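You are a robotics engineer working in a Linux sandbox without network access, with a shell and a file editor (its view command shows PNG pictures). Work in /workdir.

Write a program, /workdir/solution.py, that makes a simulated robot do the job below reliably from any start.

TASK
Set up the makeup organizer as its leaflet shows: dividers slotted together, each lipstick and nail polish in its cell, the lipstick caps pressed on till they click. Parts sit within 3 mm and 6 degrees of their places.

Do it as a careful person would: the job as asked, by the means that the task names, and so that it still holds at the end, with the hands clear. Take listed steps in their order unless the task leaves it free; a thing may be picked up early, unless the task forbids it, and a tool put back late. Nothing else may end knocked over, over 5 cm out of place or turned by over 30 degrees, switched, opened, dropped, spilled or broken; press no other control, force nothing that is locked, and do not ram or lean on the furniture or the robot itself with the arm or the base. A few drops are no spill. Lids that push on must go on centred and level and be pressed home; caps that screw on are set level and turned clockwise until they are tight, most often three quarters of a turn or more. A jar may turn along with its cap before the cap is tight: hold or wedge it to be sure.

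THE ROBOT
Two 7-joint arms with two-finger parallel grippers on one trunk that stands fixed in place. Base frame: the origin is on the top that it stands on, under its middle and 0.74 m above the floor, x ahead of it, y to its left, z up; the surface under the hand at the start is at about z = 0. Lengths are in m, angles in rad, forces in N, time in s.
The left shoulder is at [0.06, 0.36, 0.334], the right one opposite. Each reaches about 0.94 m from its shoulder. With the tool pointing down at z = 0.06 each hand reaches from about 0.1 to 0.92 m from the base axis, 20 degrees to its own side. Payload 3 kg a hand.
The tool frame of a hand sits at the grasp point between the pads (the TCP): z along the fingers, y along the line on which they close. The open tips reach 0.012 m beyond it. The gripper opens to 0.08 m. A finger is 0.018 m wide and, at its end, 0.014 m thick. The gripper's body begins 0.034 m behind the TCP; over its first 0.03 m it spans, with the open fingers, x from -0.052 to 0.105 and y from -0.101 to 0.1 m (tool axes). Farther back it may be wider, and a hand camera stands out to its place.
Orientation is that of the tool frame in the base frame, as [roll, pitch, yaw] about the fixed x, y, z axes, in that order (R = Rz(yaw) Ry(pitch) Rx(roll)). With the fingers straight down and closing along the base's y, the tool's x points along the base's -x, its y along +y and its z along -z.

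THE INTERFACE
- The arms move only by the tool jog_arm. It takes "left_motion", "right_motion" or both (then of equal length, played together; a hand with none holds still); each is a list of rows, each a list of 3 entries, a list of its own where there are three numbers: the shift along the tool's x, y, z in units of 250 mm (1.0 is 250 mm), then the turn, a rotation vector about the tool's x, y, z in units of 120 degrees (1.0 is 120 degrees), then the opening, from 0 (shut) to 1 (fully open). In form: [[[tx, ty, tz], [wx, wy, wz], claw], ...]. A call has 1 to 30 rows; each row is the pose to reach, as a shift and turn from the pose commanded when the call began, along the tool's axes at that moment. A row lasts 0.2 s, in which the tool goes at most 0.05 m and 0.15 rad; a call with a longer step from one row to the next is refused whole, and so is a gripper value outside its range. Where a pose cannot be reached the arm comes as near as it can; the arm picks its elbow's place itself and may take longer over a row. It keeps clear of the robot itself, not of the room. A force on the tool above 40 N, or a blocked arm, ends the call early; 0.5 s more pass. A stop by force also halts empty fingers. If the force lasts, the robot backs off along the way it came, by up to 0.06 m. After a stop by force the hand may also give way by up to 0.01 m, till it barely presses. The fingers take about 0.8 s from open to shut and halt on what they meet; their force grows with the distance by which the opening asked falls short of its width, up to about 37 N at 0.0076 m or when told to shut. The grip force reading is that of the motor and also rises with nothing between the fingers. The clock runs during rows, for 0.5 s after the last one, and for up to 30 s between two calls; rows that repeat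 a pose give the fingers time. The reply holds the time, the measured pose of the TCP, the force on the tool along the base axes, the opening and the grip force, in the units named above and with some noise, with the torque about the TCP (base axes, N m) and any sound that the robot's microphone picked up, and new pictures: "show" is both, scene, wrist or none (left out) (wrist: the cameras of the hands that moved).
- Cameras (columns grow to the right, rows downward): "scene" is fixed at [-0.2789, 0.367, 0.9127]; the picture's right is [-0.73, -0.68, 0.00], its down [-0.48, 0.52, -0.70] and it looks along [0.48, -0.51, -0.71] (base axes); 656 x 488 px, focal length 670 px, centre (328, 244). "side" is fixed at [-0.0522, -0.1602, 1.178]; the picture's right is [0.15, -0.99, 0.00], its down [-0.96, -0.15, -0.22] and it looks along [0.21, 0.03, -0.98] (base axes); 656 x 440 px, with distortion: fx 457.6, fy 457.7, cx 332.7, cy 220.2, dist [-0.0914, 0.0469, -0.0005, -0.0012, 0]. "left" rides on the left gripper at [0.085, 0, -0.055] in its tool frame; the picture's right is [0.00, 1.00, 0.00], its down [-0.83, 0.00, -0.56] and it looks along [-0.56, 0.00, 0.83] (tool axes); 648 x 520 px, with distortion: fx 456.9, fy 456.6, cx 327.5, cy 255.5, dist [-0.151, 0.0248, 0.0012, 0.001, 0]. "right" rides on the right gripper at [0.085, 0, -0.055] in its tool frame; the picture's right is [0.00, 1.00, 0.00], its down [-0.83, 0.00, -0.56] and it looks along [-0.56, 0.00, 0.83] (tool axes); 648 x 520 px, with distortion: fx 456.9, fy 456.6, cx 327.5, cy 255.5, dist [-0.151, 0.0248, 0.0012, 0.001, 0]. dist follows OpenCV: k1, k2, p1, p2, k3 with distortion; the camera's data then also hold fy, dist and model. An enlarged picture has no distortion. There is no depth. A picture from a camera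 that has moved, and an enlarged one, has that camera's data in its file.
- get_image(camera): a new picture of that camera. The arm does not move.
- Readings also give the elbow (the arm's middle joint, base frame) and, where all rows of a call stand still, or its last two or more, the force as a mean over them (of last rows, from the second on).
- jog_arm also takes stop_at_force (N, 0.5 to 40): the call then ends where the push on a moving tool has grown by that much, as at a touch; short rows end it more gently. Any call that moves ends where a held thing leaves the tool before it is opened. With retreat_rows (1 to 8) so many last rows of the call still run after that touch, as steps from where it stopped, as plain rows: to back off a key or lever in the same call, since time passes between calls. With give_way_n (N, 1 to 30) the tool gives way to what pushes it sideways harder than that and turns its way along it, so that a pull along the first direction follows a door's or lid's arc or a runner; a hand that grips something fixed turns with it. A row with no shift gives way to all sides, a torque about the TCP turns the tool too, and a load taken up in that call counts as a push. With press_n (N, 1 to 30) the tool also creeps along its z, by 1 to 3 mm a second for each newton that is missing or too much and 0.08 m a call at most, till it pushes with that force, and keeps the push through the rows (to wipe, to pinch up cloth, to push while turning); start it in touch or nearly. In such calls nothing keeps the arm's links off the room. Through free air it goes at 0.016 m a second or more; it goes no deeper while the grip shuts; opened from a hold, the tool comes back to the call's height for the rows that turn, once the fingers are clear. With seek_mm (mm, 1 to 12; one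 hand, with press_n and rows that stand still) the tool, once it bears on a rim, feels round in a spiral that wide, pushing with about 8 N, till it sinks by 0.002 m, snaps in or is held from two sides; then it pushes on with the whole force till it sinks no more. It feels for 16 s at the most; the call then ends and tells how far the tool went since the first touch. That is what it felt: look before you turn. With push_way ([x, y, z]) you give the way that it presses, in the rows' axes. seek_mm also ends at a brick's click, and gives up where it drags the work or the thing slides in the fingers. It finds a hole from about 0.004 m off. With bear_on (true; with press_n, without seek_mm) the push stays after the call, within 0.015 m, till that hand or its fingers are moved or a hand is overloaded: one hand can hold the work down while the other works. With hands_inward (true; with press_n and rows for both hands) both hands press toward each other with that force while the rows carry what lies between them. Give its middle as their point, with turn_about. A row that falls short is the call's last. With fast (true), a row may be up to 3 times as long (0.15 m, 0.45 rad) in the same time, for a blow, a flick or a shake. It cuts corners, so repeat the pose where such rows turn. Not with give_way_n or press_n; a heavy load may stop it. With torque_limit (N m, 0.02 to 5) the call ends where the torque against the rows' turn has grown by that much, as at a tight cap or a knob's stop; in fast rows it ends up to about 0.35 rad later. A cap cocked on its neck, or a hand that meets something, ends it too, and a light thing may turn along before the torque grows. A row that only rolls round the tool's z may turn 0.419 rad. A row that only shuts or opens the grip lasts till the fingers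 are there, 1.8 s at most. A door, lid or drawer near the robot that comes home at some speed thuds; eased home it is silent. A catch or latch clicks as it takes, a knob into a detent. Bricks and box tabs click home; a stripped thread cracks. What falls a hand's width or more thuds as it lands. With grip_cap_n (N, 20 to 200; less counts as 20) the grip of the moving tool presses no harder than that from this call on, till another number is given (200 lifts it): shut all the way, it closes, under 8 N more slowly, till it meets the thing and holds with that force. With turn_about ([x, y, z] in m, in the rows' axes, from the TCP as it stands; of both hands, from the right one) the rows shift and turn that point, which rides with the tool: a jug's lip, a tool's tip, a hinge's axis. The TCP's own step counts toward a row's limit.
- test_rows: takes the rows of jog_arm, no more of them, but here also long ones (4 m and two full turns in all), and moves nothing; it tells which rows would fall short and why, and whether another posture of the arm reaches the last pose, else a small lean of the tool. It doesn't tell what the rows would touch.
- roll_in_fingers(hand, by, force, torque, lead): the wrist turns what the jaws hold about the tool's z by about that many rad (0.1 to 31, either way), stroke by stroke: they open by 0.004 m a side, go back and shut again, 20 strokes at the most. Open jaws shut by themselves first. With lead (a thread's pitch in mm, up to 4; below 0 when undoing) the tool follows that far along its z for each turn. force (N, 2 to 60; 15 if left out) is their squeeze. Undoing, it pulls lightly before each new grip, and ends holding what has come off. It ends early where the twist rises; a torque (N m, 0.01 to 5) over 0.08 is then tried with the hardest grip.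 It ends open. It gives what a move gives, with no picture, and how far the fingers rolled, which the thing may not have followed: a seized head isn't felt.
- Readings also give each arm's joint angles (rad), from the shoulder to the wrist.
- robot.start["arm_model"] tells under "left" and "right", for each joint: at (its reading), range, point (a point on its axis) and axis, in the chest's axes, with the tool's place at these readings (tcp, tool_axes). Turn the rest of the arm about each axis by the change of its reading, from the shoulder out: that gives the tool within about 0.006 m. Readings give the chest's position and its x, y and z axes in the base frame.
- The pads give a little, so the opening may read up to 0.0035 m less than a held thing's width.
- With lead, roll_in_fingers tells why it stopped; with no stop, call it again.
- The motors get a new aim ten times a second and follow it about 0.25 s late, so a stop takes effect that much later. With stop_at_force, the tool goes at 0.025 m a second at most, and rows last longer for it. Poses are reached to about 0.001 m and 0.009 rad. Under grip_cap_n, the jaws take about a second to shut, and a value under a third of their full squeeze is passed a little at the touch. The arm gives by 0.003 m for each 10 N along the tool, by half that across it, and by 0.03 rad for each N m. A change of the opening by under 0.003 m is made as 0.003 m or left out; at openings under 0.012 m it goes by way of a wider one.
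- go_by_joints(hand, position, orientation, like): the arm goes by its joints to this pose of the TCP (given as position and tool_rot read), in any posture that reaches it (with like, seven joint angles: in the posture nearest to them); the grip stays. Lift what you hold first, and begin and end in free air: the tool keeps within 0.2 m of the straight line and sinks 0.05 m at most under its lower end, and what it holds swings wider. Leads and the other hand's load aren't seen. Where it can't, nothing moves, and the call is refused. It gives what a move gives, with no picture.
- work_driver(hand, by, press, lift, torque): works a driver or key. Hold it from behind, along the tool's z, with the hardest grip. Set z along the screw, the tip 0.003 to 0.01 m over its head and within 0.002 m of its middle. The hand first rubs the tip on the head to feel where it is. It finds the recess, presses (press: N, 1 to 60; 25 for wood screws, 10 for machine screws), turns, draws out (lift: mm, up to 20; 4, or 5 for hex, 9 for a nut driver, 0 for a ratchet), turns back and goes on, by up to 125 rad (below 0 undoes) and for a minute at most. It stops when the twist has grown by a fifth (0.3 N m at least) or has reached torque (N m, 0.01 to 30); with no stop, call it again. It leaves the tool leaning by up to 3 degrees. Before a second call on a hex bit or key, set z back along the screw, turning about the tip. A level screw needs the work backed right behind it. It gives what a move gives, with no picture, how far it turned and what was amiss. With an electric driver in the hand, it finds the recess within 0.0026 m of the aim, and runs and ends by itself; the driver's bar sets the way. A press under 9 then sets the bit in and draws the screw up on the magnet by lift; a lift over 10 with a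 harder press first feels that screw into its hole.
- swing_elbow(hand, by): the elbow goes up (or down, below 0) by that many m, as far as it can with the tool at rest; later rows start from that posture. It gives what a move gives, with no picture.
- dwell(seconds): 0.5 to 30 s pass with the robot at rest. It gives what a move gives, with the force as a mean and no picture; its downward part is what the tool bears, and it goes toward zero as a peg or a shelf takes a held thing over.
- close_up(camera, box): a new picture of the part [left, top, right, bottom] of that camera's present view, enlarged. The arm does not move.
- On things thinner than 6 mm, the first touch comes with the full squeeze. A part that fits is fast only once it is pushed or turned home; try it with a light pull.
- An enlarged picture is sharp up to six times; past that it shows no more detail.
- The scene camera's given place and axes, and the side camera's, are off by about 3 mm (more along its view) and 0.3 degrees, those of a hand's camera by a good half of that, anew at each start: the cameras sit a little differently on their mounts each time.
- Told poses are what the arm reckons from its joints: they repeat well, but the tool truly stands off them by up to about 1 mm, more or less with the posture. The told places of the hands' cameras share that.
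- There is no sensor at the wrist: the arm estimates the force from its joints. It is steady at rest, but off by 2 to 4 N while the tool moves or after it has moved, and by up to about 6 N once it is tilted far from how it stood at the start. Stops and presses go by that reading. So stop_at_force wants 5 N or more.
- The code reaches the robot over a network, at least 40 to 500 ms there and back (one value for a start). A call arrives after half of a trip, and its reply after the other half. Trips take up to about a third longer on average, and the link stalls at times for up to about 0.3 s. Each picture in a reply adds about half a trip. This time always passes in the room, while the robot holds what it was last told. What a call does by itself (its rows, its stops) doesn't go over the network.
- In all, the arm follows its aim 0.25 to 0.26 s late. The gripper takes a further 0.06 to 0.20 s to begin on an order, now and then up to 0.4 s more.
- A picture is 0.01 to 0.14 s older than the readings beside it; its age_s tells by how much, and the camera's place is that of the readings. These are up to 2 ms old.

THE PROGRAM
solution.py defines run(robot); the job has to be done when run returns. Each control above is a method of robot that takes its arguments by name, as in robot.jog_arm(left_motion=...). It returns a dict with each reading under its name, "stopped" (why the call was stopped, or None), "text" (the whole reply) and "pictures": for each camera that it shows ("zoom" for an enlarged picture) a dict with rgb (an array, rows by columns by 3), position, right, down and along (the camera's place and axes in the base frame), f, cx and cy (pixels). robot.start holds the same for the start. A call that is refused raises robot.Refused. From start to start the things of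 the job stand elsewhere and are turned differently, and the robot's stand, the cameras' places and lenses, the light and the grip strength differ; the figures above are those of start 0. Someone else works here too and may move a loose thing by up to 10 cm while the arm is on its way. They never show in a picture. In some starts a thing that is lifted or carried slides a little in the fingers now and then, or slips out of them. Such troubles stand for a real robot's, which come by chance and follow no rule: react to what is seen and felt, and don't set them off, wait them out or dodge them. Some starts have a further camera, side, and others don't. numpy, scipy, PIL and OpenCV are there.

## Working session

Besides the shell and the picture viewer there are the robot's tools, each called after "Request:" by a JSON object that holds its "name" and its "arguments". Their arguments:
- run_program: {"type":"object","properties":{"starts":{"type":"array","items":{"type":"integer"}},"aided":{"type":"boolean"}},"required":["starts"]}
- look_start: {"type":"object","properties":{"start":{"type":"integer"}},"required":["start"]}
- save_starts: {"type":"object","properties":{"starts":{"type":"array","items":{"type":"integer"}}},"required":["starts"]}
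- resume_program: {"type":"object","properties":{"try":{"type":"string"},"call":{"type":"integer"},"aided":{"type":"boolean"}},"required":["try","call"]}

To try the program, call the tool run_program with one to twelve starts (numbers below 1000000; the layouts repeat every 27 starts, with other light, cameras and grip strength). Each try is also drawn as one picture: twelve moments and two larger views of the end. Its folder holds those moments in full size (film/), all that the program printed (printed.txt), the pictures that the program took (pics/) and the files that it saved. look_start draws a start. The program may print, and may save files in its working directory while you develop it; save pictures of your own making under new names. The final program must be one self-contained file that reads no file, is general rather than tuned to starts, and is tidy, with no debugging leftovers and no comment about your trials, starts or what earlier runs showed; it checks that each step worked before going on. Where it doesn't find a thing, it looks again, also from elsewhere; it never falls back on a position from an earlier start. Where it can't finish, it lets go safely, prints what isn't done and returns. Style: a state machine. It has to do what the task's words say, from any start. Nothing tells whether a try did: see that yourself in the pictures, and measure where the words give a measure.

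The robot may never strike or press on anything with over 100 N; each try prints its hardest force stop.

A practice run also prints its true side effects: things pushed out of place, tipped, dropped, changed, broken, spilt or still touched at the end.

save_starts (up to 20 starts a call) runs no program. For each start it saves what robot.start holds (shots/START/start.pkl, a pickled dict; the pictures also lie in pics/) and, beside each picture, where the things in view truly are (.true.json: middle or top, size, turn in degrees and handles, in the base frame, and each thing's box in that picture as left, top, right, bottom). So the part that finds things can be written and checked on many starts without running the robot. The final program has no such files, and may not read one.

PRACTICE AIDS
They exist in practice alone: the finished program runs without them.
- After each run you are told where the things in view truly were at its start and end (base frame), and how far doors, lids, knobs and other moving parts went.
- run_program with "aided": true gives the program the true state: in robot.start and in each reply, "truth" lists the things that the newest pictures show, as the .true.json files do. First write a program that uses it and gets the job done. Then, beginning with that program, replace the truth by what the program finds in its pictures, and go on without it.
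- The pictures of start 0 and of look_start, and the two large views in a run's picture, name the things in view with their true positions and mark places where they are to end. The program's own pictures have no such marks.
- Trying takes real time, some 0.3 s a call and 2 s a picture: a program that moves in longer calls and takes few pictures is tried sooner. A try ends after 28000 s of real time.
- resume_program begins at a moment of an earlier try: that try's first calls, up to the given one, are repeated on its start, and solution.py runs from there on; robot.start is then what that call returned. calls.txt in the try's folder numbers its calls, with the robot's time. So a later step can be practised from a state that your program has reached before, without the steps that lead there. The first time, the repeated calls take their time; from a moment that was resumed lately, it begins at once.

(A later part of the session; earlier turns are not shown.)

View /workdir/tmp/m.png

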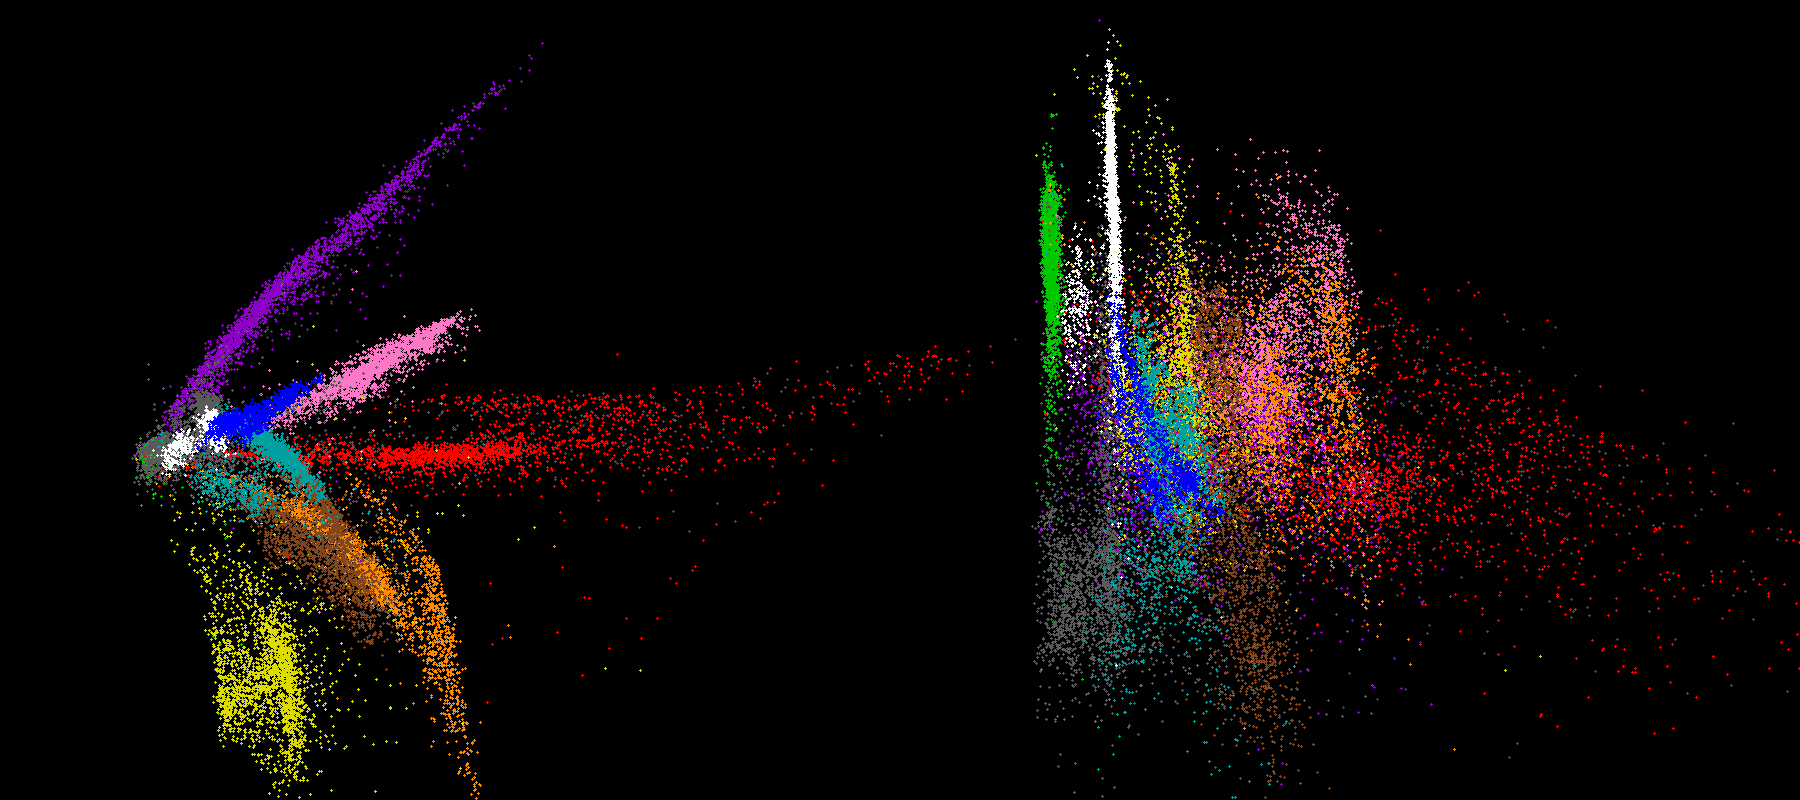

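```bash
cd /workdir/dev; ls -la . src; cat src/a_geom.py src/b_arm.py
```

```text
.:
total 3520
drwxr-xr-x 3 agent agent    4096 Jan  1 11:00 .
drwxr-xr-x 9 agent agent    4096 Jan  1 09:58 ..
-rw-r--r-- 1 agent agent   63660 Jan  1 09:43 allt.pkl
-rw-r--r-- 1 agent agent    2251 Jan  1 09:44 base0.py
-rwxr-xr-x 1 agent agent     113 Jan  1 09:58 build.sh
-rw-r--r-- 1 agent agent    1609 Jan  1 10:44 cal.pkl
-rw-r--r-- 1 agent agent   10158 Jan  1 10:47 cal2.pkl
-rw-r--r-- 1 agent agent 3398982 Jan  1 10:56 col.pkl
-rw-r--r-- 1 agent agent    2403 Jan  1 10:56 col.py
-rw-r--r-- 1 agent agent    1782 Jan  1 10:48 dbg.py
-rw-r--r-- 1 agent agent    3218 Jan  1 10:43 dims.py
-rw-r--r-- 1 agent agent    2574 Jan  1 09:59 exp1.py
-rw-r--r-- 1 agent agent    2481 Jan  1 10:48 exp2.py
-rw-r--r-- 1 agent agent     346 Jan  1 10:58 exp3.py
-rw-r--r-- 1 agent agent    1719 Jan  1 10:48 expc.py
-rw-r--r-- 1 agent agent    4301 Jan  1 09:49 kin0.py
-rw-r--r-- 1 agent agent     884 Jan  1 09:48 km.py
-rw-r--r-- 1 agent agent    2115 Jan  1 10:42 lib.py
-rw-r--r-- 1 agent agent     306 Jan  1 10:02 load.py
-rw-r--r-- 1 agent agent     788 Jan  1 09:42 mont.py
drwxr-xr-x 2 agent agent    4096 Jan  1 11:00 src
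-rw-r--r-- 1 agent agent    1688 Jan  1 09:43 stats.py
-rw-r--r-- 1 agent agent     890 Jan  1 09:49 t1.py
-rw-r--r-- 1 agent agent    1505 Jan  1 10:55 t10.py
-rw-r--r-- 1 agent agent    1062 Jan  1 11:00 t11.py
-rw-r--r-- 1 agent agent    1092 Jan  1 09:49 t2.py
-rw-r--r-- 1 agent agent    1414 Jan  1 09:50 t3.py
-rw-r--r-- 1 agent agent    1475 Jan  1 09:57 t4.py
-rw-r--r-- 1 agent agent     683 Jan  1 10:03 t5.py
-rw-r--r-- 1 agent agent     424 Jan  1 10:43 t6.py
-rw-r--r-- 1 agent agent     696 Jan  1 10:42 t7.py
-rw-r--r-- 1 agent agent    1627 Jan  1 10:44 t8.py
-rw-r--r-- 1 agent agent    3361 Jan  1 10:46 t9.py

src:
total 76
drwxr-xr-x 2 agent agent  4096 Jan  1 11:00 .
drwxr-xr-x 3 agent agent  4096 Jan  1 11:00 ..
-rw-r--r-- 1 agent agent  2591 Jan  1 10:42 a_geom.py
-rw-r--r-- 1 agent agent 17485 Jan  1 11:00 b_arm.py
-rw-r--r-- 1 agent agent  4816 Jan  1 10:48 c_drive.py
-rw-r--r-- 1 agent agent 10103 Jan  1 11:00 d_things.py
-rw-r--r-- 1 agent agent 13881 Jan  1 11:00 e_see.py
-rw-r--r-- 1 agent agent  5479 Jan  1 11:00 f_find.py
"""Set up the makeup organizer: dividers, lipsticks, caps, nail polishes.

Lengths are in metres and angles in radians. A pose is a 4 x 4 matrix in the base frame.
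"""
import functools
import itertools
import math

import cv2
import numpy as np
from scipy.spatial.transform import Rotation

MM = 0.001
DEG = math.pi / 180
X, Y, Z = 0, 1, 2


class Setback(Exception):
    """A step did not work; the job looks again and decides anew."""


# ---------------------------------------------------------------- geometry

def rot(axis, angle):
    """Rotation matrices about a coordinate axis, for one angle or an array of them."""
    angle = np.asarray(angle, float)
    cos, sin = np.cos(angle), np.sin(angle)
    i, j = (axis + 1) % 3, (axis + 2) % 3
    matrix = np.zeros(angle.shape + (3, 3))
    matrix[..., axis, axis] = 1
    matrix[..., i, i] = matrix[..., j, j] = cos
    matrix[..., j, i], matrix[..., i, j] = sin, -sin
    return matrix


def make_pose(position=(0, 0, 0), rotation=np.eye(3)):
    pose = np.eye(4)
    pose[:3, :3], pose[:3, 3] = rotation, position
    return pose


def shift(x=0.0, y=0.0, z=0.0):
    return make_pose((x, y, z))


def turn(axis, angle):
    return make_pose(rotation=rot(axis, angle))


def inverse(pose):
    return make_pose(-pose[:3, :3].T @ pose[:3, 3], pose[:3, :3].T)


def apply(pose, points):
    return np.asarray(points, float) @ pose[:3, :3].T + pose[:3, 3]


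def twist_pose(twist):
    """The pose for a shift and a rotation vector, given as six numbers."""
    return make_pose(twist[:3], Rotation.from_rotvec(twist[3:]).as_matrix())


def twist_between(start, end):
    """The shift and rotation vector from one pose to another, in the axes of the first."""
    step = inverse(start) @ end
    return np.concatenate([step[:3, 3], Rotation.from_matrix(step[:3, :3]).as_rotvec()])


def line_between(start, end, step=0.02):
    """Poses along a straight move, without its start."""
    twist = twist_between(start, end)
    count = max(1, math.ceil(max(norm(twist[:3]), 0.1 * norm(twist[3:])) / step))
    return [start @ twist_pose(twist * k / count) for k in range(1, count + 1)]


def norm(vector):
    return np.linalg.norm(vector, axis=-1)


def unit(vector):
    vector = np.asarray(vector, float)
    return vector / np.maximum(norm(vector), 1e-12)[..., None]


def wrap(angle, period=2 * math.pi):
    return (angle + period / 2) % period - period / 2


def heading(vector):
    return math.atan2(vector[Y], vector[X])


def flat_distance(pose, other):
    return norm(pose[:2, 3] - other[:2, 3])


TOOL_DOWN = turn(Y, math.pi)


# ---------------------------------------------------------------- the arms and what they may hit

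UPPER_ARM = np.array([0.0825, 0, 0.316])
FOREARM = np.array([-0.0825, 0, 0.384])
WRIST_TO_TOOL = np.array([-0.088, 0, 0.207])
PARKED = np.array([-0.8, -0.3, 0.0, 2.35, 0.0, 1.09, -0.3])
READY = np.array([0.2, -0.35, 0.0, 2.4, 0.0, 1.09, 0.0])

# Balls that cover the right arm: link, centre in that link's frame, radius. The left arm mirrors it.
BALLS = np.array([
    (0, 0, 0, -0.30, 0.075), (0, -0.07, 0, -0.29, 0.08), (0, 0, 0, -0.24, 0.068), (0, 0, 0, -0.18, 0.06),
    (0, 0, 0, -0.12, 0.06), (1, 0, -0.08, 0, 0.06), (1, 0, -0.03, 0, 0.062), (1, 0, -0.025, -0.07, 0.06),
    (2, 0, 0.03, 0, 0.062), (2, 0, 0.08, 0, 0.06), (2, 0, 0.025, 0.07, 0.06), (2, 0, 0, 0.12, 0.06),
    (2, 0, 0, 0.17, 0.06), (3, 0, 0, 0.216, 0.06), (3, 0.03, 0.015, 0.265, 0.055),
    (3, 0.0825, 0.06, 0.316, 0.055), (3, 0.0825, 0.02, 0.316, 0.055), (4, 0, -0.02, 0, 0.055),
    (4, 0, -0.06, 0, 0.055), (4, -0.06, -0.01, 0.05, 0.055), (4, -0.0825, 0, 0.1, 0.06),
    (5, 0, 0, -0.22, 0.06), (5, 0, 0.04, -0.175, 0.05), (5, 0, 0.078, -0.125, 0.036),
    (5, 0, 0.088, -0.07, 0.036), (5, 0, 0.075, 0, 0.055), (6, 0, 0, 0, 0.052), (6, -0.085, 0, 0.01, 0.048),
    (6, -0.085, 0, -0.035, 0.05), (7, 0, 0, -0.135, 0.048), (7, 0, 0.075, -0.088, 0.03),
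    (7, 0, -0.075, -0.088, 0.03), (7, 0, 0, -0.08, 0.035), (7, 0, 0.078, -0.058, 0.027),
    (7, 0, -0.078, -0.058, 0.027), (7, 0.087, 0, -0.058, 0.025)])
BALL_LINK, BALL_CENTRE, BALL_RADIUS = BALLS[:, 0].astype(int), BALLS[:, 1:4], BALLS[:, 4]
OWN_PAIRS = np.array([(i, j) for i, j in itertools.combinations(range(len(BALLS)), 2)
                      if (BALL_LINK[i] <= 1 and BALL_LINK[j] >= 5) or (BALL_LINK[i] <= 3 and BALL_LINK[j] >= 6)
                      or (BALL_LINK[i] == 5 and BALL_CENTRE[i, Z] < -0.1 and BALL_CENTRE[j, Z] > -0.1
                          and BALL_LINK[j] == 7)])
TRUNK = np.array([(0.015 - 0.225 * z, 0, z, 0.025) for z in np.arange(0.1, 0.76, 0.03)]
                 + [(x, 0, 0.08, 0.032) for x in (-0.09, -0.05, -0.01, 0.035)] + [(0, 0, 0.025, 0.05)]
                 + [(-0.14, y, 0.82, 0.07) for y in (-0.05, 0, 0.05)])
WORK_LOW, WORK_HIGH = np.array([-0.45, -0.85]), np.array([0.69, 0.9])
ABOVE_THINGS = 0.085
ARM_MARGIN = 0.012
HAND_MARGIN = 0.022
JOINT_WEIGHTS = np.array([1, 1, 1, 1, 0.6, 0.6, 0.3])
FULL_OPENING = 0.08


def hand_boxes(opening):
    """The lowest and highest corners of boxes that cover a hand, in its tool frame."""
    half = opening / 2
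    return np.array([
        [(-0.032, -0.102, -0.125), (0.032, 0.102, -0.034)],
        [(-0.045, -0.045, -0.21), (0.045, 0.045, -0.1)],
        [(0.03, -0.018, -0.085), (0.106, 0.018, -0.036)],
        [(-0.009, half, -0.008), (0.009, half + 0.0145, 0.012)],
        [(-0.009, -half - 0.0145, -0.008), (0.009, -half, 0.012)],
        [(-0.0105, half, -0.034), (0.0105, half + 0.026, -0.008)],
        [(-0.0105, -half - 0.026, -0.034), (0.0105, -half, -0.008)]])


def box_corners(boxes):
    picks = np.array(list(itertools.product((0, 1), repeat=3)))
    return boxes[:, picks, np.arange(3)].reshape(-1, 3)


def box_gap(boxes, pose, balls):
    """The least distance between boxes that ride on a pose and balls (x, y, z, radius)."""
    local = (balls[:, :3] - pose[:3, 3]) @ pose[:3, :3]
    near = ((local > boxes[:, 0].min(0) - 0.04 - balls[:, 3:]) & (local < boxes[:, 1].max(0) + 0.04 + balls[:, 3:])).all(1)
    if not near.any():
        return 0.04
    local = local[near, None]
    beyond = np.maximum(boxes[:, 0] - local, local - boxes[:, 1])
    distance = norm(np.maximum(beyond, 0)) + np.minimum(beyond.max(-1), 0)
    return min(0.04, (distance - balls[near, 3:]).min())


class Arm:
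    """One arm's kinematics, and what it was last told."""

    def __init__(self, name, start):
        model = start["arm_model"][name]
        self.name = name
        self.shoulder = np.array(start["chest position"]) + model["point"][0]
        self.mirror = np.array([1.0, np.sign(model["axis"][0][Z]), 1.0])
        self.limits = np.array(model["range"])
        self.joints = self.pose = self.aim = self.force = self.gap = None
        self.opening = FULL_OPENING
        self.load = None
        self.mount_error = np.eye(4)
        self.mat_tint = None

    def read(self, reply):
        name = self.name
        self.joints = np.array(reply[name + "_joint angles"])
        self.pose = make_pose(reply[name + "_position"],
                              Rotation.from_euler("xyz", reply[name + "_tool_rot"]).as_matrix())
        self.force = np.array(reply[name + "_ft_force"])
        self.gap = reply[name + "_finger_gap"]

    @staticmethod
    def chain(joints):
        """Origins and axes of the links of a right arm, about its shoulder."""
        axes = [np.broadcast_to(np.eye(3), joints.shape[:-1] + (3, 3))]
        for k in range(7):
            axes.append(axes[-1] @ rot(Y if k % 2 else Z, joints[..., k]))
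        elbow = axes[3] @ UPPER_ARM
        wrist = elbow + axes[4] @ FOREARM
        return [0 * elbow] * 4 + [elbow, wrist, wrist, wrist + axes[6] @ WRIST_TO_TOOL], axes

    def to_chain(self, pose):
        return (pose[:3, 3] - self.shoulder) * self.mirror, pose[:3, :3] * np.outer(self.mirror, self.mirror)

    def tool_at(self, joints):
        origins, axes = self.chain(joints)
        poses = np.tile(np.eye(4), joints.shape[:-1] + (1, 1))
        poses[..., :3, :3] = axes[7] * np.outer(self.mirror, self.mirror)
        poses[..., :3, 3] = origins[7] * self.mirror + self.shoulder
        return poses

    def ball_centres(self, joints):
        origins, axes = self.chain(joints)
        origins, axes = np.stack(origins, -2)[..., BALL_LINK, :], np.stack(axes, -3)[..., BALL_LINK, :, :]
        return (origins + (axes @ BALL_CENTRE[:, :, None])[..., 0]) * self.mirror + self.shoulder

    def balls(self, joints=None):
        return np.column_stack([self.ball_centres(self.joints if joints is None else joints), BALL_RADIUS])

    def joint_room(self, joints):
        return np.minimum(joints - self.limits[:, 0], self.limits[:, 1] - joints).min(-1)

    def postures(self, pose):
        """The joint angles that reach a pose, for a sweep of the last joint."""
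        position, rotation = self.to_chain(pose)
        q7 = np.arange(self.limits[6, 0], self.limits[6, 1], 0.04)
        hand = rotation @ rot(Z, -q7)
        wrist = position - hand @ WRIST_TO_TOOL
        upper, fore = norm(UPPER_ARM), norm(FOREARM)
        bend = (norm(wrist) ** 2 - upper ** 2 - fore ** 2) / (2 * upper * fore)
        q4 = (np.arccos(np.clip(bend, -1, 1)) + math.atan2(UPPER_ARM[X], UPPER_ARM[Z])
              - math.atan2(FOREARM[X], FOREARM[Z]))
        in_forearm = rot(Y, -q4) @ UPPER_ARM + FOREARM
        in_hand = np.einsum("nji,nj->ni", hand, wrist)
        sine = -in_hand[:, Y] / in_forearm[:, X]
        valid = (abs(bend) < 1) & (abs(sine) < 1)
        hand, q4, q7, in_forearm, in_hand, sine = (a[valid] for a in (hand, q4, q7, in_forearm, in_hand, sine))
        found = []
        for q5 in (np.arcsin(sine), wrap(math.pi - np.arcsin(sine))):
            q6 = wrap(np.arctan2(in_forearm[:, X] * np.cos(q5), in_forearm[:, Z])
                      - np.arctan2(in_hand[:, X], in_hand[:, Z]))
            axes = hand @ rot(Y, -q6) @ rot(Z, -q5) @ rot(Y, -q4)
            q1 = np.arctan2(axes[:, Y, Z], axes[:, X, Z])
            q2 = np.arccos(np.clip(axes[:, Z, Z], -1, 1))
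            q3 = np.arctan2(axes[:, Z, Y], -axes[:, Z, X])
            found.append(np.column_stack([q1, q2, q3, q4, q5, q6, q7]))
            found.append(np.column_stack([wrap(q1 + math.pi), -q2, wrap(q3 + math.pi), q4, q5, q6, q7]))
        found = np.concatenate(found)
        return found[self.joint_room(found) > 0]

    def follow(self, joints, pose):
        """The least change of these postures that brings the tool to a nearby pose, and which got there."""
        position, rotation = self.to_chain(pose)
        for _ in range(4):
            origins, axes = self.chain(joints)
            error = np.hstack([position - origins[7],
                               Rotation.from_matrix(rotation @ axes[7].transpose(0, 2, 1)).as_rotvec()])
            lines = np.stack([axes[k + 1][..., Y if k % 2 else Z] for k in range(7)], 1)
            levers = origins[7][:, None] - np.stack(origins[1:], 1)
            jacobian = np.concatenate([np.cross(lines, levers), lines], 2)
            normal = jacobian.transpose(0, 2, 1) @ jacobian + 1e-5 * np.eye(6)
            joints = joints + (jacobian @ np.linalg.solve(normal, error[..., None]))[..., 0]
        return joints, norm(error) < 0.002

    def strain(self, joints):
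        """How awkward postures are: twisted, stretched or near the end of a joint's range."""
        return (0.4 * abs(joints[..., 2]) + 0.4 * abs(joints[..., 4]) + 0.08 * abs(joints[..., 6] + 0.4)
                + 6 * np.maximum(0.25 - self.joint_room(joints), 0) + 1.5 * np.maximum(1.2 - joints[..., 3], 0))


class Room:
    """Distances between the robot and everything else."""

    def __init__(self, arms):
        self.arms = arms
        self.things = []
        self.leaflet = None

    def other(self, arm):
        return next(a for a in self.arms if a is not arm)

    def clutter(self, but=()):
        """The surfaces of all things that are not in a hand, as balls."""
        held = [arm.load for arm in self.arms]
        found = [thing.balls() for thing in self.things if thing not in but and thing not in held]
        return np.concatenate(found + [np.array([[0, 0, -1.0, 0]])])

    def fixtures(self):
        """The trunk, the arms' feet and the leaflet, as balls with a margin."""
        found = [TRUNK] + [arm.balls()[BALL_LINK == 0] for arm in self.arms]
        if self.leaflet is not None:
            found.append(self.leaflet.balls())
        return np.concatenate(found) + (0, 0, 0, 0.006)

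    @staticmethod
    def hand_gap(pose, opening, balls):
        """The least distance of a hand from the balls, the table and the edge of the work space."""
        boxes = hand_boxes(opening)
        corners = apply(pose, box_corners(boxes))
        return min(box_gap(boxes, pose, balls), corners[:, Z].min() + 0.002,
                   (corners[:, :2] - WORK_LOW).min(), (WORK_HIGH - corners[:, :2]).min())

    def arm_gap(self, arm, joints, other_joints=None):
        """For each posture, the least distance of the links from the robot itself and from the room."""
        centres = arm.ball_centres(joints)
        first, second = OWN_PAIRS.T
        gaps = [norm(centres[:, first] - centres[:, second]) - BALL_RADIUS[first] - BALL_RADIUS[second]]
        centres, radii = centres[:, BALL_LINK >= 2], BALL_RADIUS[BALL_LINK >= 2]
        links = BALL_LINK[BALL_LINK >= 2] < 7
        balls = np.concatenate([TRUNK, self.other(arm).balls(other_joints)])
        flat = centres.reshape(-1, 3)
        squares = (flat ** 2).sum(1)[:, None] + (balls[:, :3] ** 2).sum(1) - 2 * flat @ balls[:, :3].T
        gaps.append((np.sqrt(np.maximum(squares, 0)) - balls[:, 3]).min(1).reshape(len(joints), -1) - radii - 0.008)
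        gaps.append(centres[:, links, Z] - radii[links] - ABOVE_THINGS + 0.015)
        gaps.append(np.minimum(centres[..., :2] - WORK_LOW, WORK_HIGH - centres[..., :2]).min(-1) - radii + 0.015)
        if self.leaflet is not None:
            gaps.append(self.leaflet.distance(centres[:, links]) - radii[links] - 0.005)
        return np.concatenate(gaps, 1).min(1)

    def best_posture(self, arm, poses, other_joints=PARKED, shun=()):
        """The easiest way for an arm to run straight through the poses: (cost, first joints) or None.

        The last pose is the tightest, so the search begins there and works back.
        """
        joints = arm.postures(poses[-1])
        cost = arm.strain(joints)
        order = np.argsort(cost)[arm.joint_room(joints[np.argsort(cost)]) > 0.04]
        if not len(order):
            return None
        joints, cost = joints[order], cost[order]
        gap = self.arm_gap(arm, joints, other_joints)
        keep = np.flatnonzero(gap > ARM_MARGIN)
        keep = keep[::max(1, len(keep) // 24)]
        joints, cost, gap = joints[keep], cost[keep], gap[keep]
        for later, earlier in zip(poses[:0:-1], poses[-2::-1]):
            for pose in line_between(later, earlier, 0.04):
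                if not len(joints):
                    return None
                moved, arrived = arm.follow(joints, pose)
                gap = np.minimum(gap, self.arm_gap(arm, moved, other_joints))
                keep = (arrived & (gap > ARM_MARGIN) & (arm.joint_room(moved) > 0.03)
                        & (abs(moved - joints).max(1) < 0.6))
                joints, cost, gap = moved[keep], np.maximum(cost, arm.strain(moved))[keep], gap[keep]
        cost = cost + 40 * np.maximum(0.04 - gap, 0)
        for name, bad in shun:
            if name == arm.name and len(joints):
                cost[abs(joints - bad).max(1) < 0.25] = np.inf
        if not np.isfinite(cost).any():
            return None
        return cost.min(), joints[cost.argmin()]


class Route:
    """A search for a way through free air from where an arm is to a posture."""

    def __init__(self, room, arm, goal):
        self.room, self.arm = room, arm
        self.balls = np.concatenate([room.clutter(), room.fixtures()])
        self.ends = np.array([arm.joints, goal])
        poses = [arm.tool_at(joints) for joints in self.ends]
        self.end_places = np.array([pose[:3, 3] for pose in poses])
        self.end_arm_gaps = room.arm_gap(arm, self.ends)
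        self.end_hand_gaps = np.array([self.hand_gap(pose) for pose in poses])

    def hand_gap(self, pose):
        arm = self.arm
        gap = self.room.hand_gap(pose, max(arm.opening, arm.gap), self.balls)
        return gap if arm.load is None else min(gap, arm.load.gap_to(pose @ arm.load.in_hand, self.balls))

    def is_clear(self, start, end):
        """Whether the arm can go between two postures with all joints turning evenly.

        Only near the two ends of the route may it come as close to anything as it is there.
        """
        count = max(3, math.ceil(abs(end - start).max() / 0.04))
        joints = np.linspace(start, end, count)
        needed = (self.end_arm_gaps + 0.01 * norm(joints[:, None] - self.ends)).min(1)
        if (self.room.arm_gap(self.arm, joints) < np.minimum(needed, ARM_MARGIN + 0.005) - 0.002).any():
            return False
        poses = self.arm.tool_at(joints)
        places = poses[:, :3, 3]
        if places[:, Z].min() < min(places[0, Z], places[-1, Z]) - 0.035:
            return False
        needed = (self.end_hand_gaps + 0.15 * norm(places[:, None] - self.end_places)).min(1)
        return all(self.hand_gap(pose) > min(least, HAND_MARGIN) - 0.002 for pose, least in zip(poses, needed))

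    def raised(self, joints):
        """A posture and those that bring the hand straight up from it."""
        arm, chain = self.arm, [joints]
        for rise in (0.03, 0.05, 0.07):
            higher, arrived = arm.follow(chain[-1][None], shift(z=rise) @ arm.tool_at(chain[-1]))
            if not (arrived[0] and arm.joint_room(higher[0]) > 0.02 and self.is_clear(chain[-1], higher[0])):
                break
            chain.append(higher[0])
        return chain

    def find(self):
        """The postures to go through, or None."""
        start, goal = self.ends
        if self.is_clear(start, goal):
            return [goal]
        trees = [[(joints, k - 1) for k, joints in enumerate(self.raised(end))] for end in self.ends]
        random, limits = np.random.default_rng(0), self.arm.limits
        grown = trees
        for attempt in range(500):
            for tree in grown:
                facing = trees[tree is trees[0]]
                nearest = self.nearest(facing, tree[-1][0])
                if self.is_clear(tree[-1][0], facing[nearest][0]):
                    path = self.branch(tree, len(tree) - 1)[::-1] + self.branch(facing, nearest)
                    return self.shorten(path if tree is trees[0] else path[::-1])
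            middle = (READY, start, goal, start + (goal - start) * random.random())[attempt % 4]
            aim = np.clip(middle + random.normal(0, min(0.02 * attempt, 0.7), 7), limits[:, 0] + 0.1, limits[:, 1] - 0.1)
            grown = [tree for tree in trees if self.grow(tree, aim)]
        return None

    def grow(self, tree, aim):
        nearest = self.nearest(tree, aim)
        origin = tree[nearest][0]
        for reach in (1.2, 0.4):
            joints = origin + (aim - origin) * min(1, reach / max(norm(aim - origin), 1e-6))
            if self.arm.tool_at(joints)[Z, 3] > 0.15 and self.is_clear(origin, joints):
                tree.append((joints, nearest))
                return True
        return False

    @staticmethod
    def nearest(tree, joints):
        return int(norm((np.array([node[0] for node in tree]) - joints) * JOINT_WEIGHTS).argmin())

    @staticmethod
    def branch(tree, index):
        found = []
        while index >= 0:
            joints, index = tree[index]
            found.append(joints)
        return found

    def shorten(self, path):
        kept, index = [], 0
        while index < len(path) - 1:
            index = next((k for k in range(len(path) - 1, index + 1, -1) if self.is_clear(path[index], path[k])),
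                         index + 1)
            kept.append(path[index])
        return kept
```

```bash
cd /workdir/dev; cat src/c_drive.py src/d_things.py
```

```text
# ---------------------------------------------------------------- moving and taking pictures

CAMERA_MOUNT = make_pose((0.085, 0, -0.055), np.array([[0, -0.8285, -0.56], [1, 0, 0], [0, -0.56, 0.8285]]))
ROW_SHIFT, ROW_TURN, MOST_ROWS = 0.25, 120 * DEG, 30


class Driver:
    """The robot's controls, in terms of poses."""

    def __init__(self, robot):
        self.robot = robot
        self.arms = [Arm(name, robot.start) for name in ("left", "right")]
        self.room = Room(self.arms)
        self.shunned = []
        self.reply = None
        self.take(robot.start)
        for arm in self.arms:
            arm.aim = arm.pose

    def take(self, reply):
        self.reply = reply
        for arm in self.arms:
            arm.read(reply)

    @staticmethod
    def rows(arm, twists):
        return [[(twist[:3] / ROW_SHIFT).tolist(), (twist[3:] / ROW_TURN).tolist(), arm.opening / FULL_OPENING]
                for twist in twists]

    def jog(self, arm, goal, step=0.03, pause=0, **options):
        """Move straight to a pose, so far in each row. Tells whether the hand arrived."""
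        twist = twist_between(arm.aim, goal)
        count = max(1, math.ceil(max(norm(twist[:3]) / step, norm(twist[3:]) / 0.12)))
        if count + pause > MOST_ROWS:
            return (self.jog(arm, arm.aim @ twist_pose(twist / 2), step, **options)
                    and self.jog(arm, goal, step, pause, **options))
        twists = [twist * min(k / count, 1) for k in range(1, count + pause + 1)]
        self.take(self.robot.jog_arm(**{arm.name + "_motion": self.rows(arm, twists)}, **options))
        miss = twist_between(goal, arm.pose)
        arrived = not self.reply["stopped"] and norm(miss[:3]) < 6 * MM and norm(miss[3:]) < 2.5 * DEG
        arm.aim = goal if arrived else arm.pose
        return arrived

    def trim(self, arm, goal, within=0.3 * MM):
        """Work off what the measured pose lacks of a goal that the hand has nearly reached."""
        for _ in range(3):
            miss = twist_between(arm.pose, goal)
            if norm(miss[:3]) < within and norm(miss[3:]) < 0.25 * DEG:
                break
            self.jog(arm, arm.aim @ twist_pose(0.8 * miss), pause=1)
            arm.aim = goal

    def set_opening(self, arm, opening, **options):
        arm.opening = float(np.clip(opening, 0, FULL_OPENING))
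        self.jog(arm, arm.aim, pause=2, **options)

    def can_jog(self, arm, goal):
        rows = self.rows(arm, [twist_between(arm.aim, pose) for pose in line_between(arm.aim, goal)])
        return "fall short" not in self.robot.test_rows(**{arm.name + "_motion": rows})["text"]

    def travel(self, arm, joints):
        """Go through free air to a posture."""
        for _ in range(3):
            if abs(arm.joints - joints).max() < 0.004:
                return
            route = Route(self.room, arm, joints).find()
            if route is None:
                break
            steps = [step for start, end in zip([arm.joints] + route, route)
                     for step in np.linspace(start, end, math.ceil(norm((end - start) * JOINT_WEIGHTS) / 0.9) + 1)[1:]]
            if all(self.go_by_joints(arm, step) for step in steps):
                return
        self.shunned.append((arm.name, joints))
        raise Setback("the %s arm found no way" % arm.name)

    def go_by_joints(self, arm, joints):
        pose = arm.tool_at(joints)
        try:
            self.take(self.robot.go_by_joints(
                hand=arm.name, position=pose[:3, 3].tolist(), like=joints.tolist(),
                orientation=Rotation.from_matrix(pose[:3, :3]).as_euler("xyz").tolist()))
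        except self.robot.Refused:
            return False
        arrived = not self.reply["stopped"] and norm(arm.pose[:3, 3] - pose[:3, 3]) < 5 * MM
        arm.aim = pose if arrived else arm.pose
        return arrived and abs(arm.joints - joints).max() < 0.3

    def park(self, arm):
        if abs(arm.joints - PARKED).max() > 0.15:
            self.travel(arm, PARKED)

    def bring(self, arm, joints):
        """Get the other arm out of the way, then go to a posture."""
        self.park(self.room.other(arm))
        self.travel(arm, joints)

    def picture(self, arm, box=None):
        if box is None:
            data = self.robot.get_image(camera=arm.name)["pictures"][arm.name]
        else:
            data = self.robot.close_up(camera=arm.name, box=[int(v) for v in box])["pictures"]["zoom"]
        return View(data, arm)


def viewing_pose(point, distance, yaw, pitch):
    """The tool pose at which the hand's camera looks at a point; at 34 degrees of pitch it looks straight down."""
    rotation = (turn(Z, yaw) @ TOOL_DOWN @ turn(Y, pitch) @ CAMERA_MOUNT)[:3, :3]
    return make_pose(point, rotation) @ shift(z=-distance) @ inverse(CAMERA_MOUNT)


# ---------------------------------------------------------------- the things and their shapes

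MAT, RED, PINK, ORANGE, PURPLE, GOLD, BLACK, WOOD, DARK_WOOD, WHITE, LABEL = range(11)
COLOURS = {RED: "red", PINK: "pink", ORANGE: "orange", PURPLE: "purple"}
LIPSTICK, POLISH, CAP = "lipstick", "nail polish", "lipstick cap"
LONG, SHORT, TRAY, RACK, LEAFLET = "long divider", "short divider", "tray", "rack", "leaflet"


def block(x, y, z, material, sharp=True):
    """A box between these bounds in mm. Only the edges of sharp solids are used for measuring."""
    bounds = np.sort([x, y, z]) * MM
    return (*bounds.mean(1), *np.diff(bounds)[:, 0] / 2, False, material, sharp)


def barrel(radius, z, material, sharp=True):
    return block((-radius, radius), (-radius, radius), z, material)[:6] + (True, material, sharp)


def spans(end, slots, width):
    """The stretches between -end and end that slots of this width leave."""
    bounds = [-end] + [slot + side * width / 2 for slot in slots for side in (-1, 1)] + [end]
    return list(zip(bounds[::2], bounds[1::2]))


class Shape:
    """Boxes and upright cylinders in a thing's own frame, whose origin is in the middle of its foot."""

    def __init__(self, solids):
        table = np.array(solids, float)
        self.centres, self.halves = table[:, :3], table[:, 3:6]
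        self.round, self.materials, self.sharp = table[:, 6] > 0, table[:, 7].astype(int), table[:, 8] > 0
        self.bounds = np.array([(self.centres - self.halves).min(0), (self.centres + self.halves).max(0)])
        self.middle = self.bounds.mean(0)
        self.radius = norm(self.bounds[1] - self.middle)
        self.skin = self.sample_skin(max(5 * MM, self.radius / 15))

    def sample_skin(self, spacing):
        found = []
        for centre, half, is_round in zip(self.centres, self.halves, self.round):
            steps = [np.linspace(-1, 1, math.ceil(2 * h / spacing) + 1) for h in half]
            grid = np.stack(np.meshgrid(*steps), -1).reshape(-1, 3)
            grid = grid[abs(grid).max(1) == 1]
            if is_round:
                grid[:, :2] = unit(grid[:, :2]) * abs(grid[:, :2]).max(1, keepdims=True)
            found.append(centre + grid * half)
        found = np.concatenate(found)
        return found[np.unique(np.round(found / (spacing / 2)), axis=0, return_index=True)[1]]

    def cast(self, eye, rays):
        """How far each ray goes till it meets the shape, the solid that it meets, and the axis of that face."""
        start = eye - self.centres
        rays = np.where(abs(rays) < 1e-9, 1e-9, rays)[:, None]
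        middle, reach = -start / rays, self.halves / abs(rays)
        if self.round.any():
            flat, sideways = start[self.round, :2], rays[..., :2]
            square = (sideways ** 2).sum(-1)
            closest = -(flat * sideways).sum(-1) / square
            chord = closest ** 2 - ((flat ** 2).sum(-1) - self.halves[self.round, 0] ** 2) / square
            middle[:, self.round, :2] = closest[..., None]
            reach[:, self.round, :2] = np.sqrt(np.maximum(chord, 0))[..., None]
        near = middle - reach
        enter = near.max(-1)
        enter[(enter >= (middle + reach).min(-1)) | (enter < 0)] = np.inf
        each, solid = np.arange(len(rays)), enter.argmin(1)
        return enter[each, solid], solid, near[each, solid].argmax(-1)

    def edges(self, eye, spacing):
        """Points on the edges and outlines that an eye might see, with the edges' directions."""
        points, directions = [], []

        def add_line(middle, axis, half):
            count = max(1, round(2 * half / spacing))
            along = np.eye(3)[axis]
            points.append(middle + np.outer((np.arange(count) + 0.5) / count * 2 - 1, along) * half)
            directions.append(np.tile(along, (count, 1)))

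        for centre, half, is_round in zip(self.centres[self.sharp], self.halves[self.sharp], self.round[self.sharp]):
            if is_round:
                angles = np.linspace(0, 2 * math.pi, max(8, round(2 * math.pi * half[X] / spacing)), endpoint=False)
                frames = rot(Z, angles)
                for side in (-1, 1):
                    points.append(centre + frames[..., X] * half[X] + (0, 0, side * half[Z]))
                    directions.append(frames[..., Y])
                    offset = (eye - centre)[:2]
                    if norm(offset) > 1.2 * half[X]:
                        angle = heading(offset) + side * math.acos(half[X] / norm(offset))
                        add_line(centre + rot(Z, angle)[:, X] * half[X], Z, half[Z])
            else:
                for axis, first, second in itertools.product(range(3), (-1, 1), (-1, 1)):
                    add_line(centre + np.roll((0, first, second), axis) * half, axis, half[axis])
        return np.concatenate(points), np.concatenate(directions)


def tray_solids():
    """The label is on the front wall, at -y."""
    solids = [block((-82.3, 82.3), (-38.3, 38.3), (0, 10.3), WHITE, False),
              block((-40, 40), (-44.1, -43), (11.8, 28), LABEL)]
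    for side in (-1, 1):
        solids += [block((-87, 87), (side * 38.3, side * 44), (3, 33), WHITE),
                   block((side * 82.3, side * 88), (-38.3, 38.3), (3, 33), WHITE)]
        solids += [block(x, (side * 34.1, side * 38.3), (10.3, 33), WHITE) for x in spans(82.3, (-40, 0, 40), 4.6)]
        solids += [block((side * 78.2, side * 82.3), y, (10.3, 33), WHITE) for y in spans(34.1, (-4,), 4.6)]
    return solids


@functools.lru_cache(maxsize=None)
def shape_of(kind, colour):
    if kind == LIPSTICK:
        return Shape([barrel(11.8, (0, 36), colour), barrel(8.9, (36, 55), GOLD), barrel(5.5, (55, 64), colour, False)])
    if kind == POLISH:
        return Shape([block((-15.3, 15.3), (-15.3, 15.3), (0, 36.5), colour), barrel(8.7, (36.5, 71.5), BLACK)])
    if kind == CAP:
        return Shape([barrel(11.85, (0, 34), GOLD), barrel(9.3, (-0.05, 1), BLACK, False)])
    if kind == LONG:
        return Shape([block((-81.3, 81.3), (-2, 2), (0, 14), WOOD)]
                     + [block(x, (-2, 2), (14, 28), WOOD) for x in spans(81.3, (-40, 0, 40), 5)])
    if kind == SHORT:
        return Shape([block((-37.3, 37.3), (-2, 2), (14, 28), WOOD)]
                     + [block(x, (-2, 2), (0, 14), WOOD) for x in spans(37.3, (-4,), 5)])
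    if kind == TRAY:
        return Shape(tray_solids())
    if kind == LEAFLET:
        return Shape([block((0, 3), (-211, 211), (0, 297), WHITE)])
    return Shape([block((-34, 34), (-75, 75), (0, 17), DARK_WOOD)])


class Thing:
    """A thing of the job, and where it is believed to be."""

    def __init__(self, kind, colour=None, pose=None):
        self.kind, self.colour, self.pose = kind, colour, pose
        self.shape = shape_of(kind, colour)
        self.name = (COLOURS[colour] + " " if colour else "") + kind
        self.in_hand = None

    @property
    def middle(self):
        return apply(self.pose, self.shape.middle)

    @property
    def upright(self):
        return self.pose[Z, Z] > 0.95

    def spun(self, angles):
        """The thing's pose, turned about the vertical through its middle."""
        middle = shift(*self.middle)
        return [middle @ turn(Z, angle) @ inverse(middle) @ self.pose for angle in angles]

    def resting_poses(self):
        """The ways in which the thing can rest on the table with its middle over the origin."""
        standing, lying, flat, circle = np.eye(4), turn(Y, 90 * DEG), turn(X, 90 * DEG), range(0, 360, 15)
        ways = {LIPSTICK: [(standing, [0]), (lying, circle)], POLISH: [(standing, circle[:6]), (lying, circle)],
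                CAP: [(lying, circle), (standing, [0]), (turn(Y, math.pi), [0])],
                LONG: [(standing, circle[:12]), (flat, circle)], SHORT: [(standing, circle), (flat, circle)],
                TRAY: [(standing, circle)], RACK: [(standing, circle[:12])]}[self.kind]
        return [self.set_down(turn(Z, yaw * DEG) @ tilt) for tilt, yaws in ways for yaw in yaws]

    def set_down(self, orientation):
        rotation = orientation[:3, :3]
        middle = rotation @ self.shape.middle
        return make_pose((-middle[X], -middle[Y], -(self.shape.skin @ rotation[Z]).min()), rotation)

    def distance(self, points):
        """How far points are from the thing's bounding box."""
        local = apply(inverse(self.pose), points)
        return norm(np.maximum(np.maximum(self.shape.bounds[0] - local, local - self.shape.bounds[1]), 0))

    def balls(self, pose=None):
        skin = apply(self.pose if pose is None else pose, self.shape.skin)
        return np.column_stack([skin, np.full(len(skin), 0.5 * MM)])

    def gap_to(self, pose, balls):
        shape = self.shape
        return box_gap(np.stack([shape.centres - shape.halves, shape.centres + shape.halves], 1), pose, balls)

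    def cast(self, eye, rays):
        """For unit rays in the base frame: the distance to the thing, its material there and the face's axis."""
        depth, material, face = np.full(len(rays), np.inf), np.zeros(len(rays), int), np.zeros(len(rays), int)
        offset = self.middle - eye
        near = offset @ offset - (rays @ offset) ** 2 < self.shape.radius ** 2
        if near.any():
            depth[near], solid, face[near] = self.shape.cast(apply(inverse(self.pose), eye),
                                                             rays[near] @ self.pose[:3, :3])
            material[near] = self.shape.materials[solid]
        return depth, material, face


def cast_all(things, eye, rays):
    """What each ray meets first: the distance, the material and a number for the face."""
    depth = np.where(rays[:, Z] < -1e-6, -(eye[Z] + 2 * MM) / np.minimum(rays[:, Z], -1e-6), 10.0)
    material, face = np.full(len(rays), MAT), np.full(len(rays), -1)
    for index, thing in enumerate(things):
        its_depth, its_material, its_face = thing.cast(eye, rays)
        nearer = its_depth < depth
        depth[nearer], material[nearer] = its_depth[nearer], its_material[nearer]
        face[nearer] = 3 * index + its_face[nearer]
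    return depth, material, face
```

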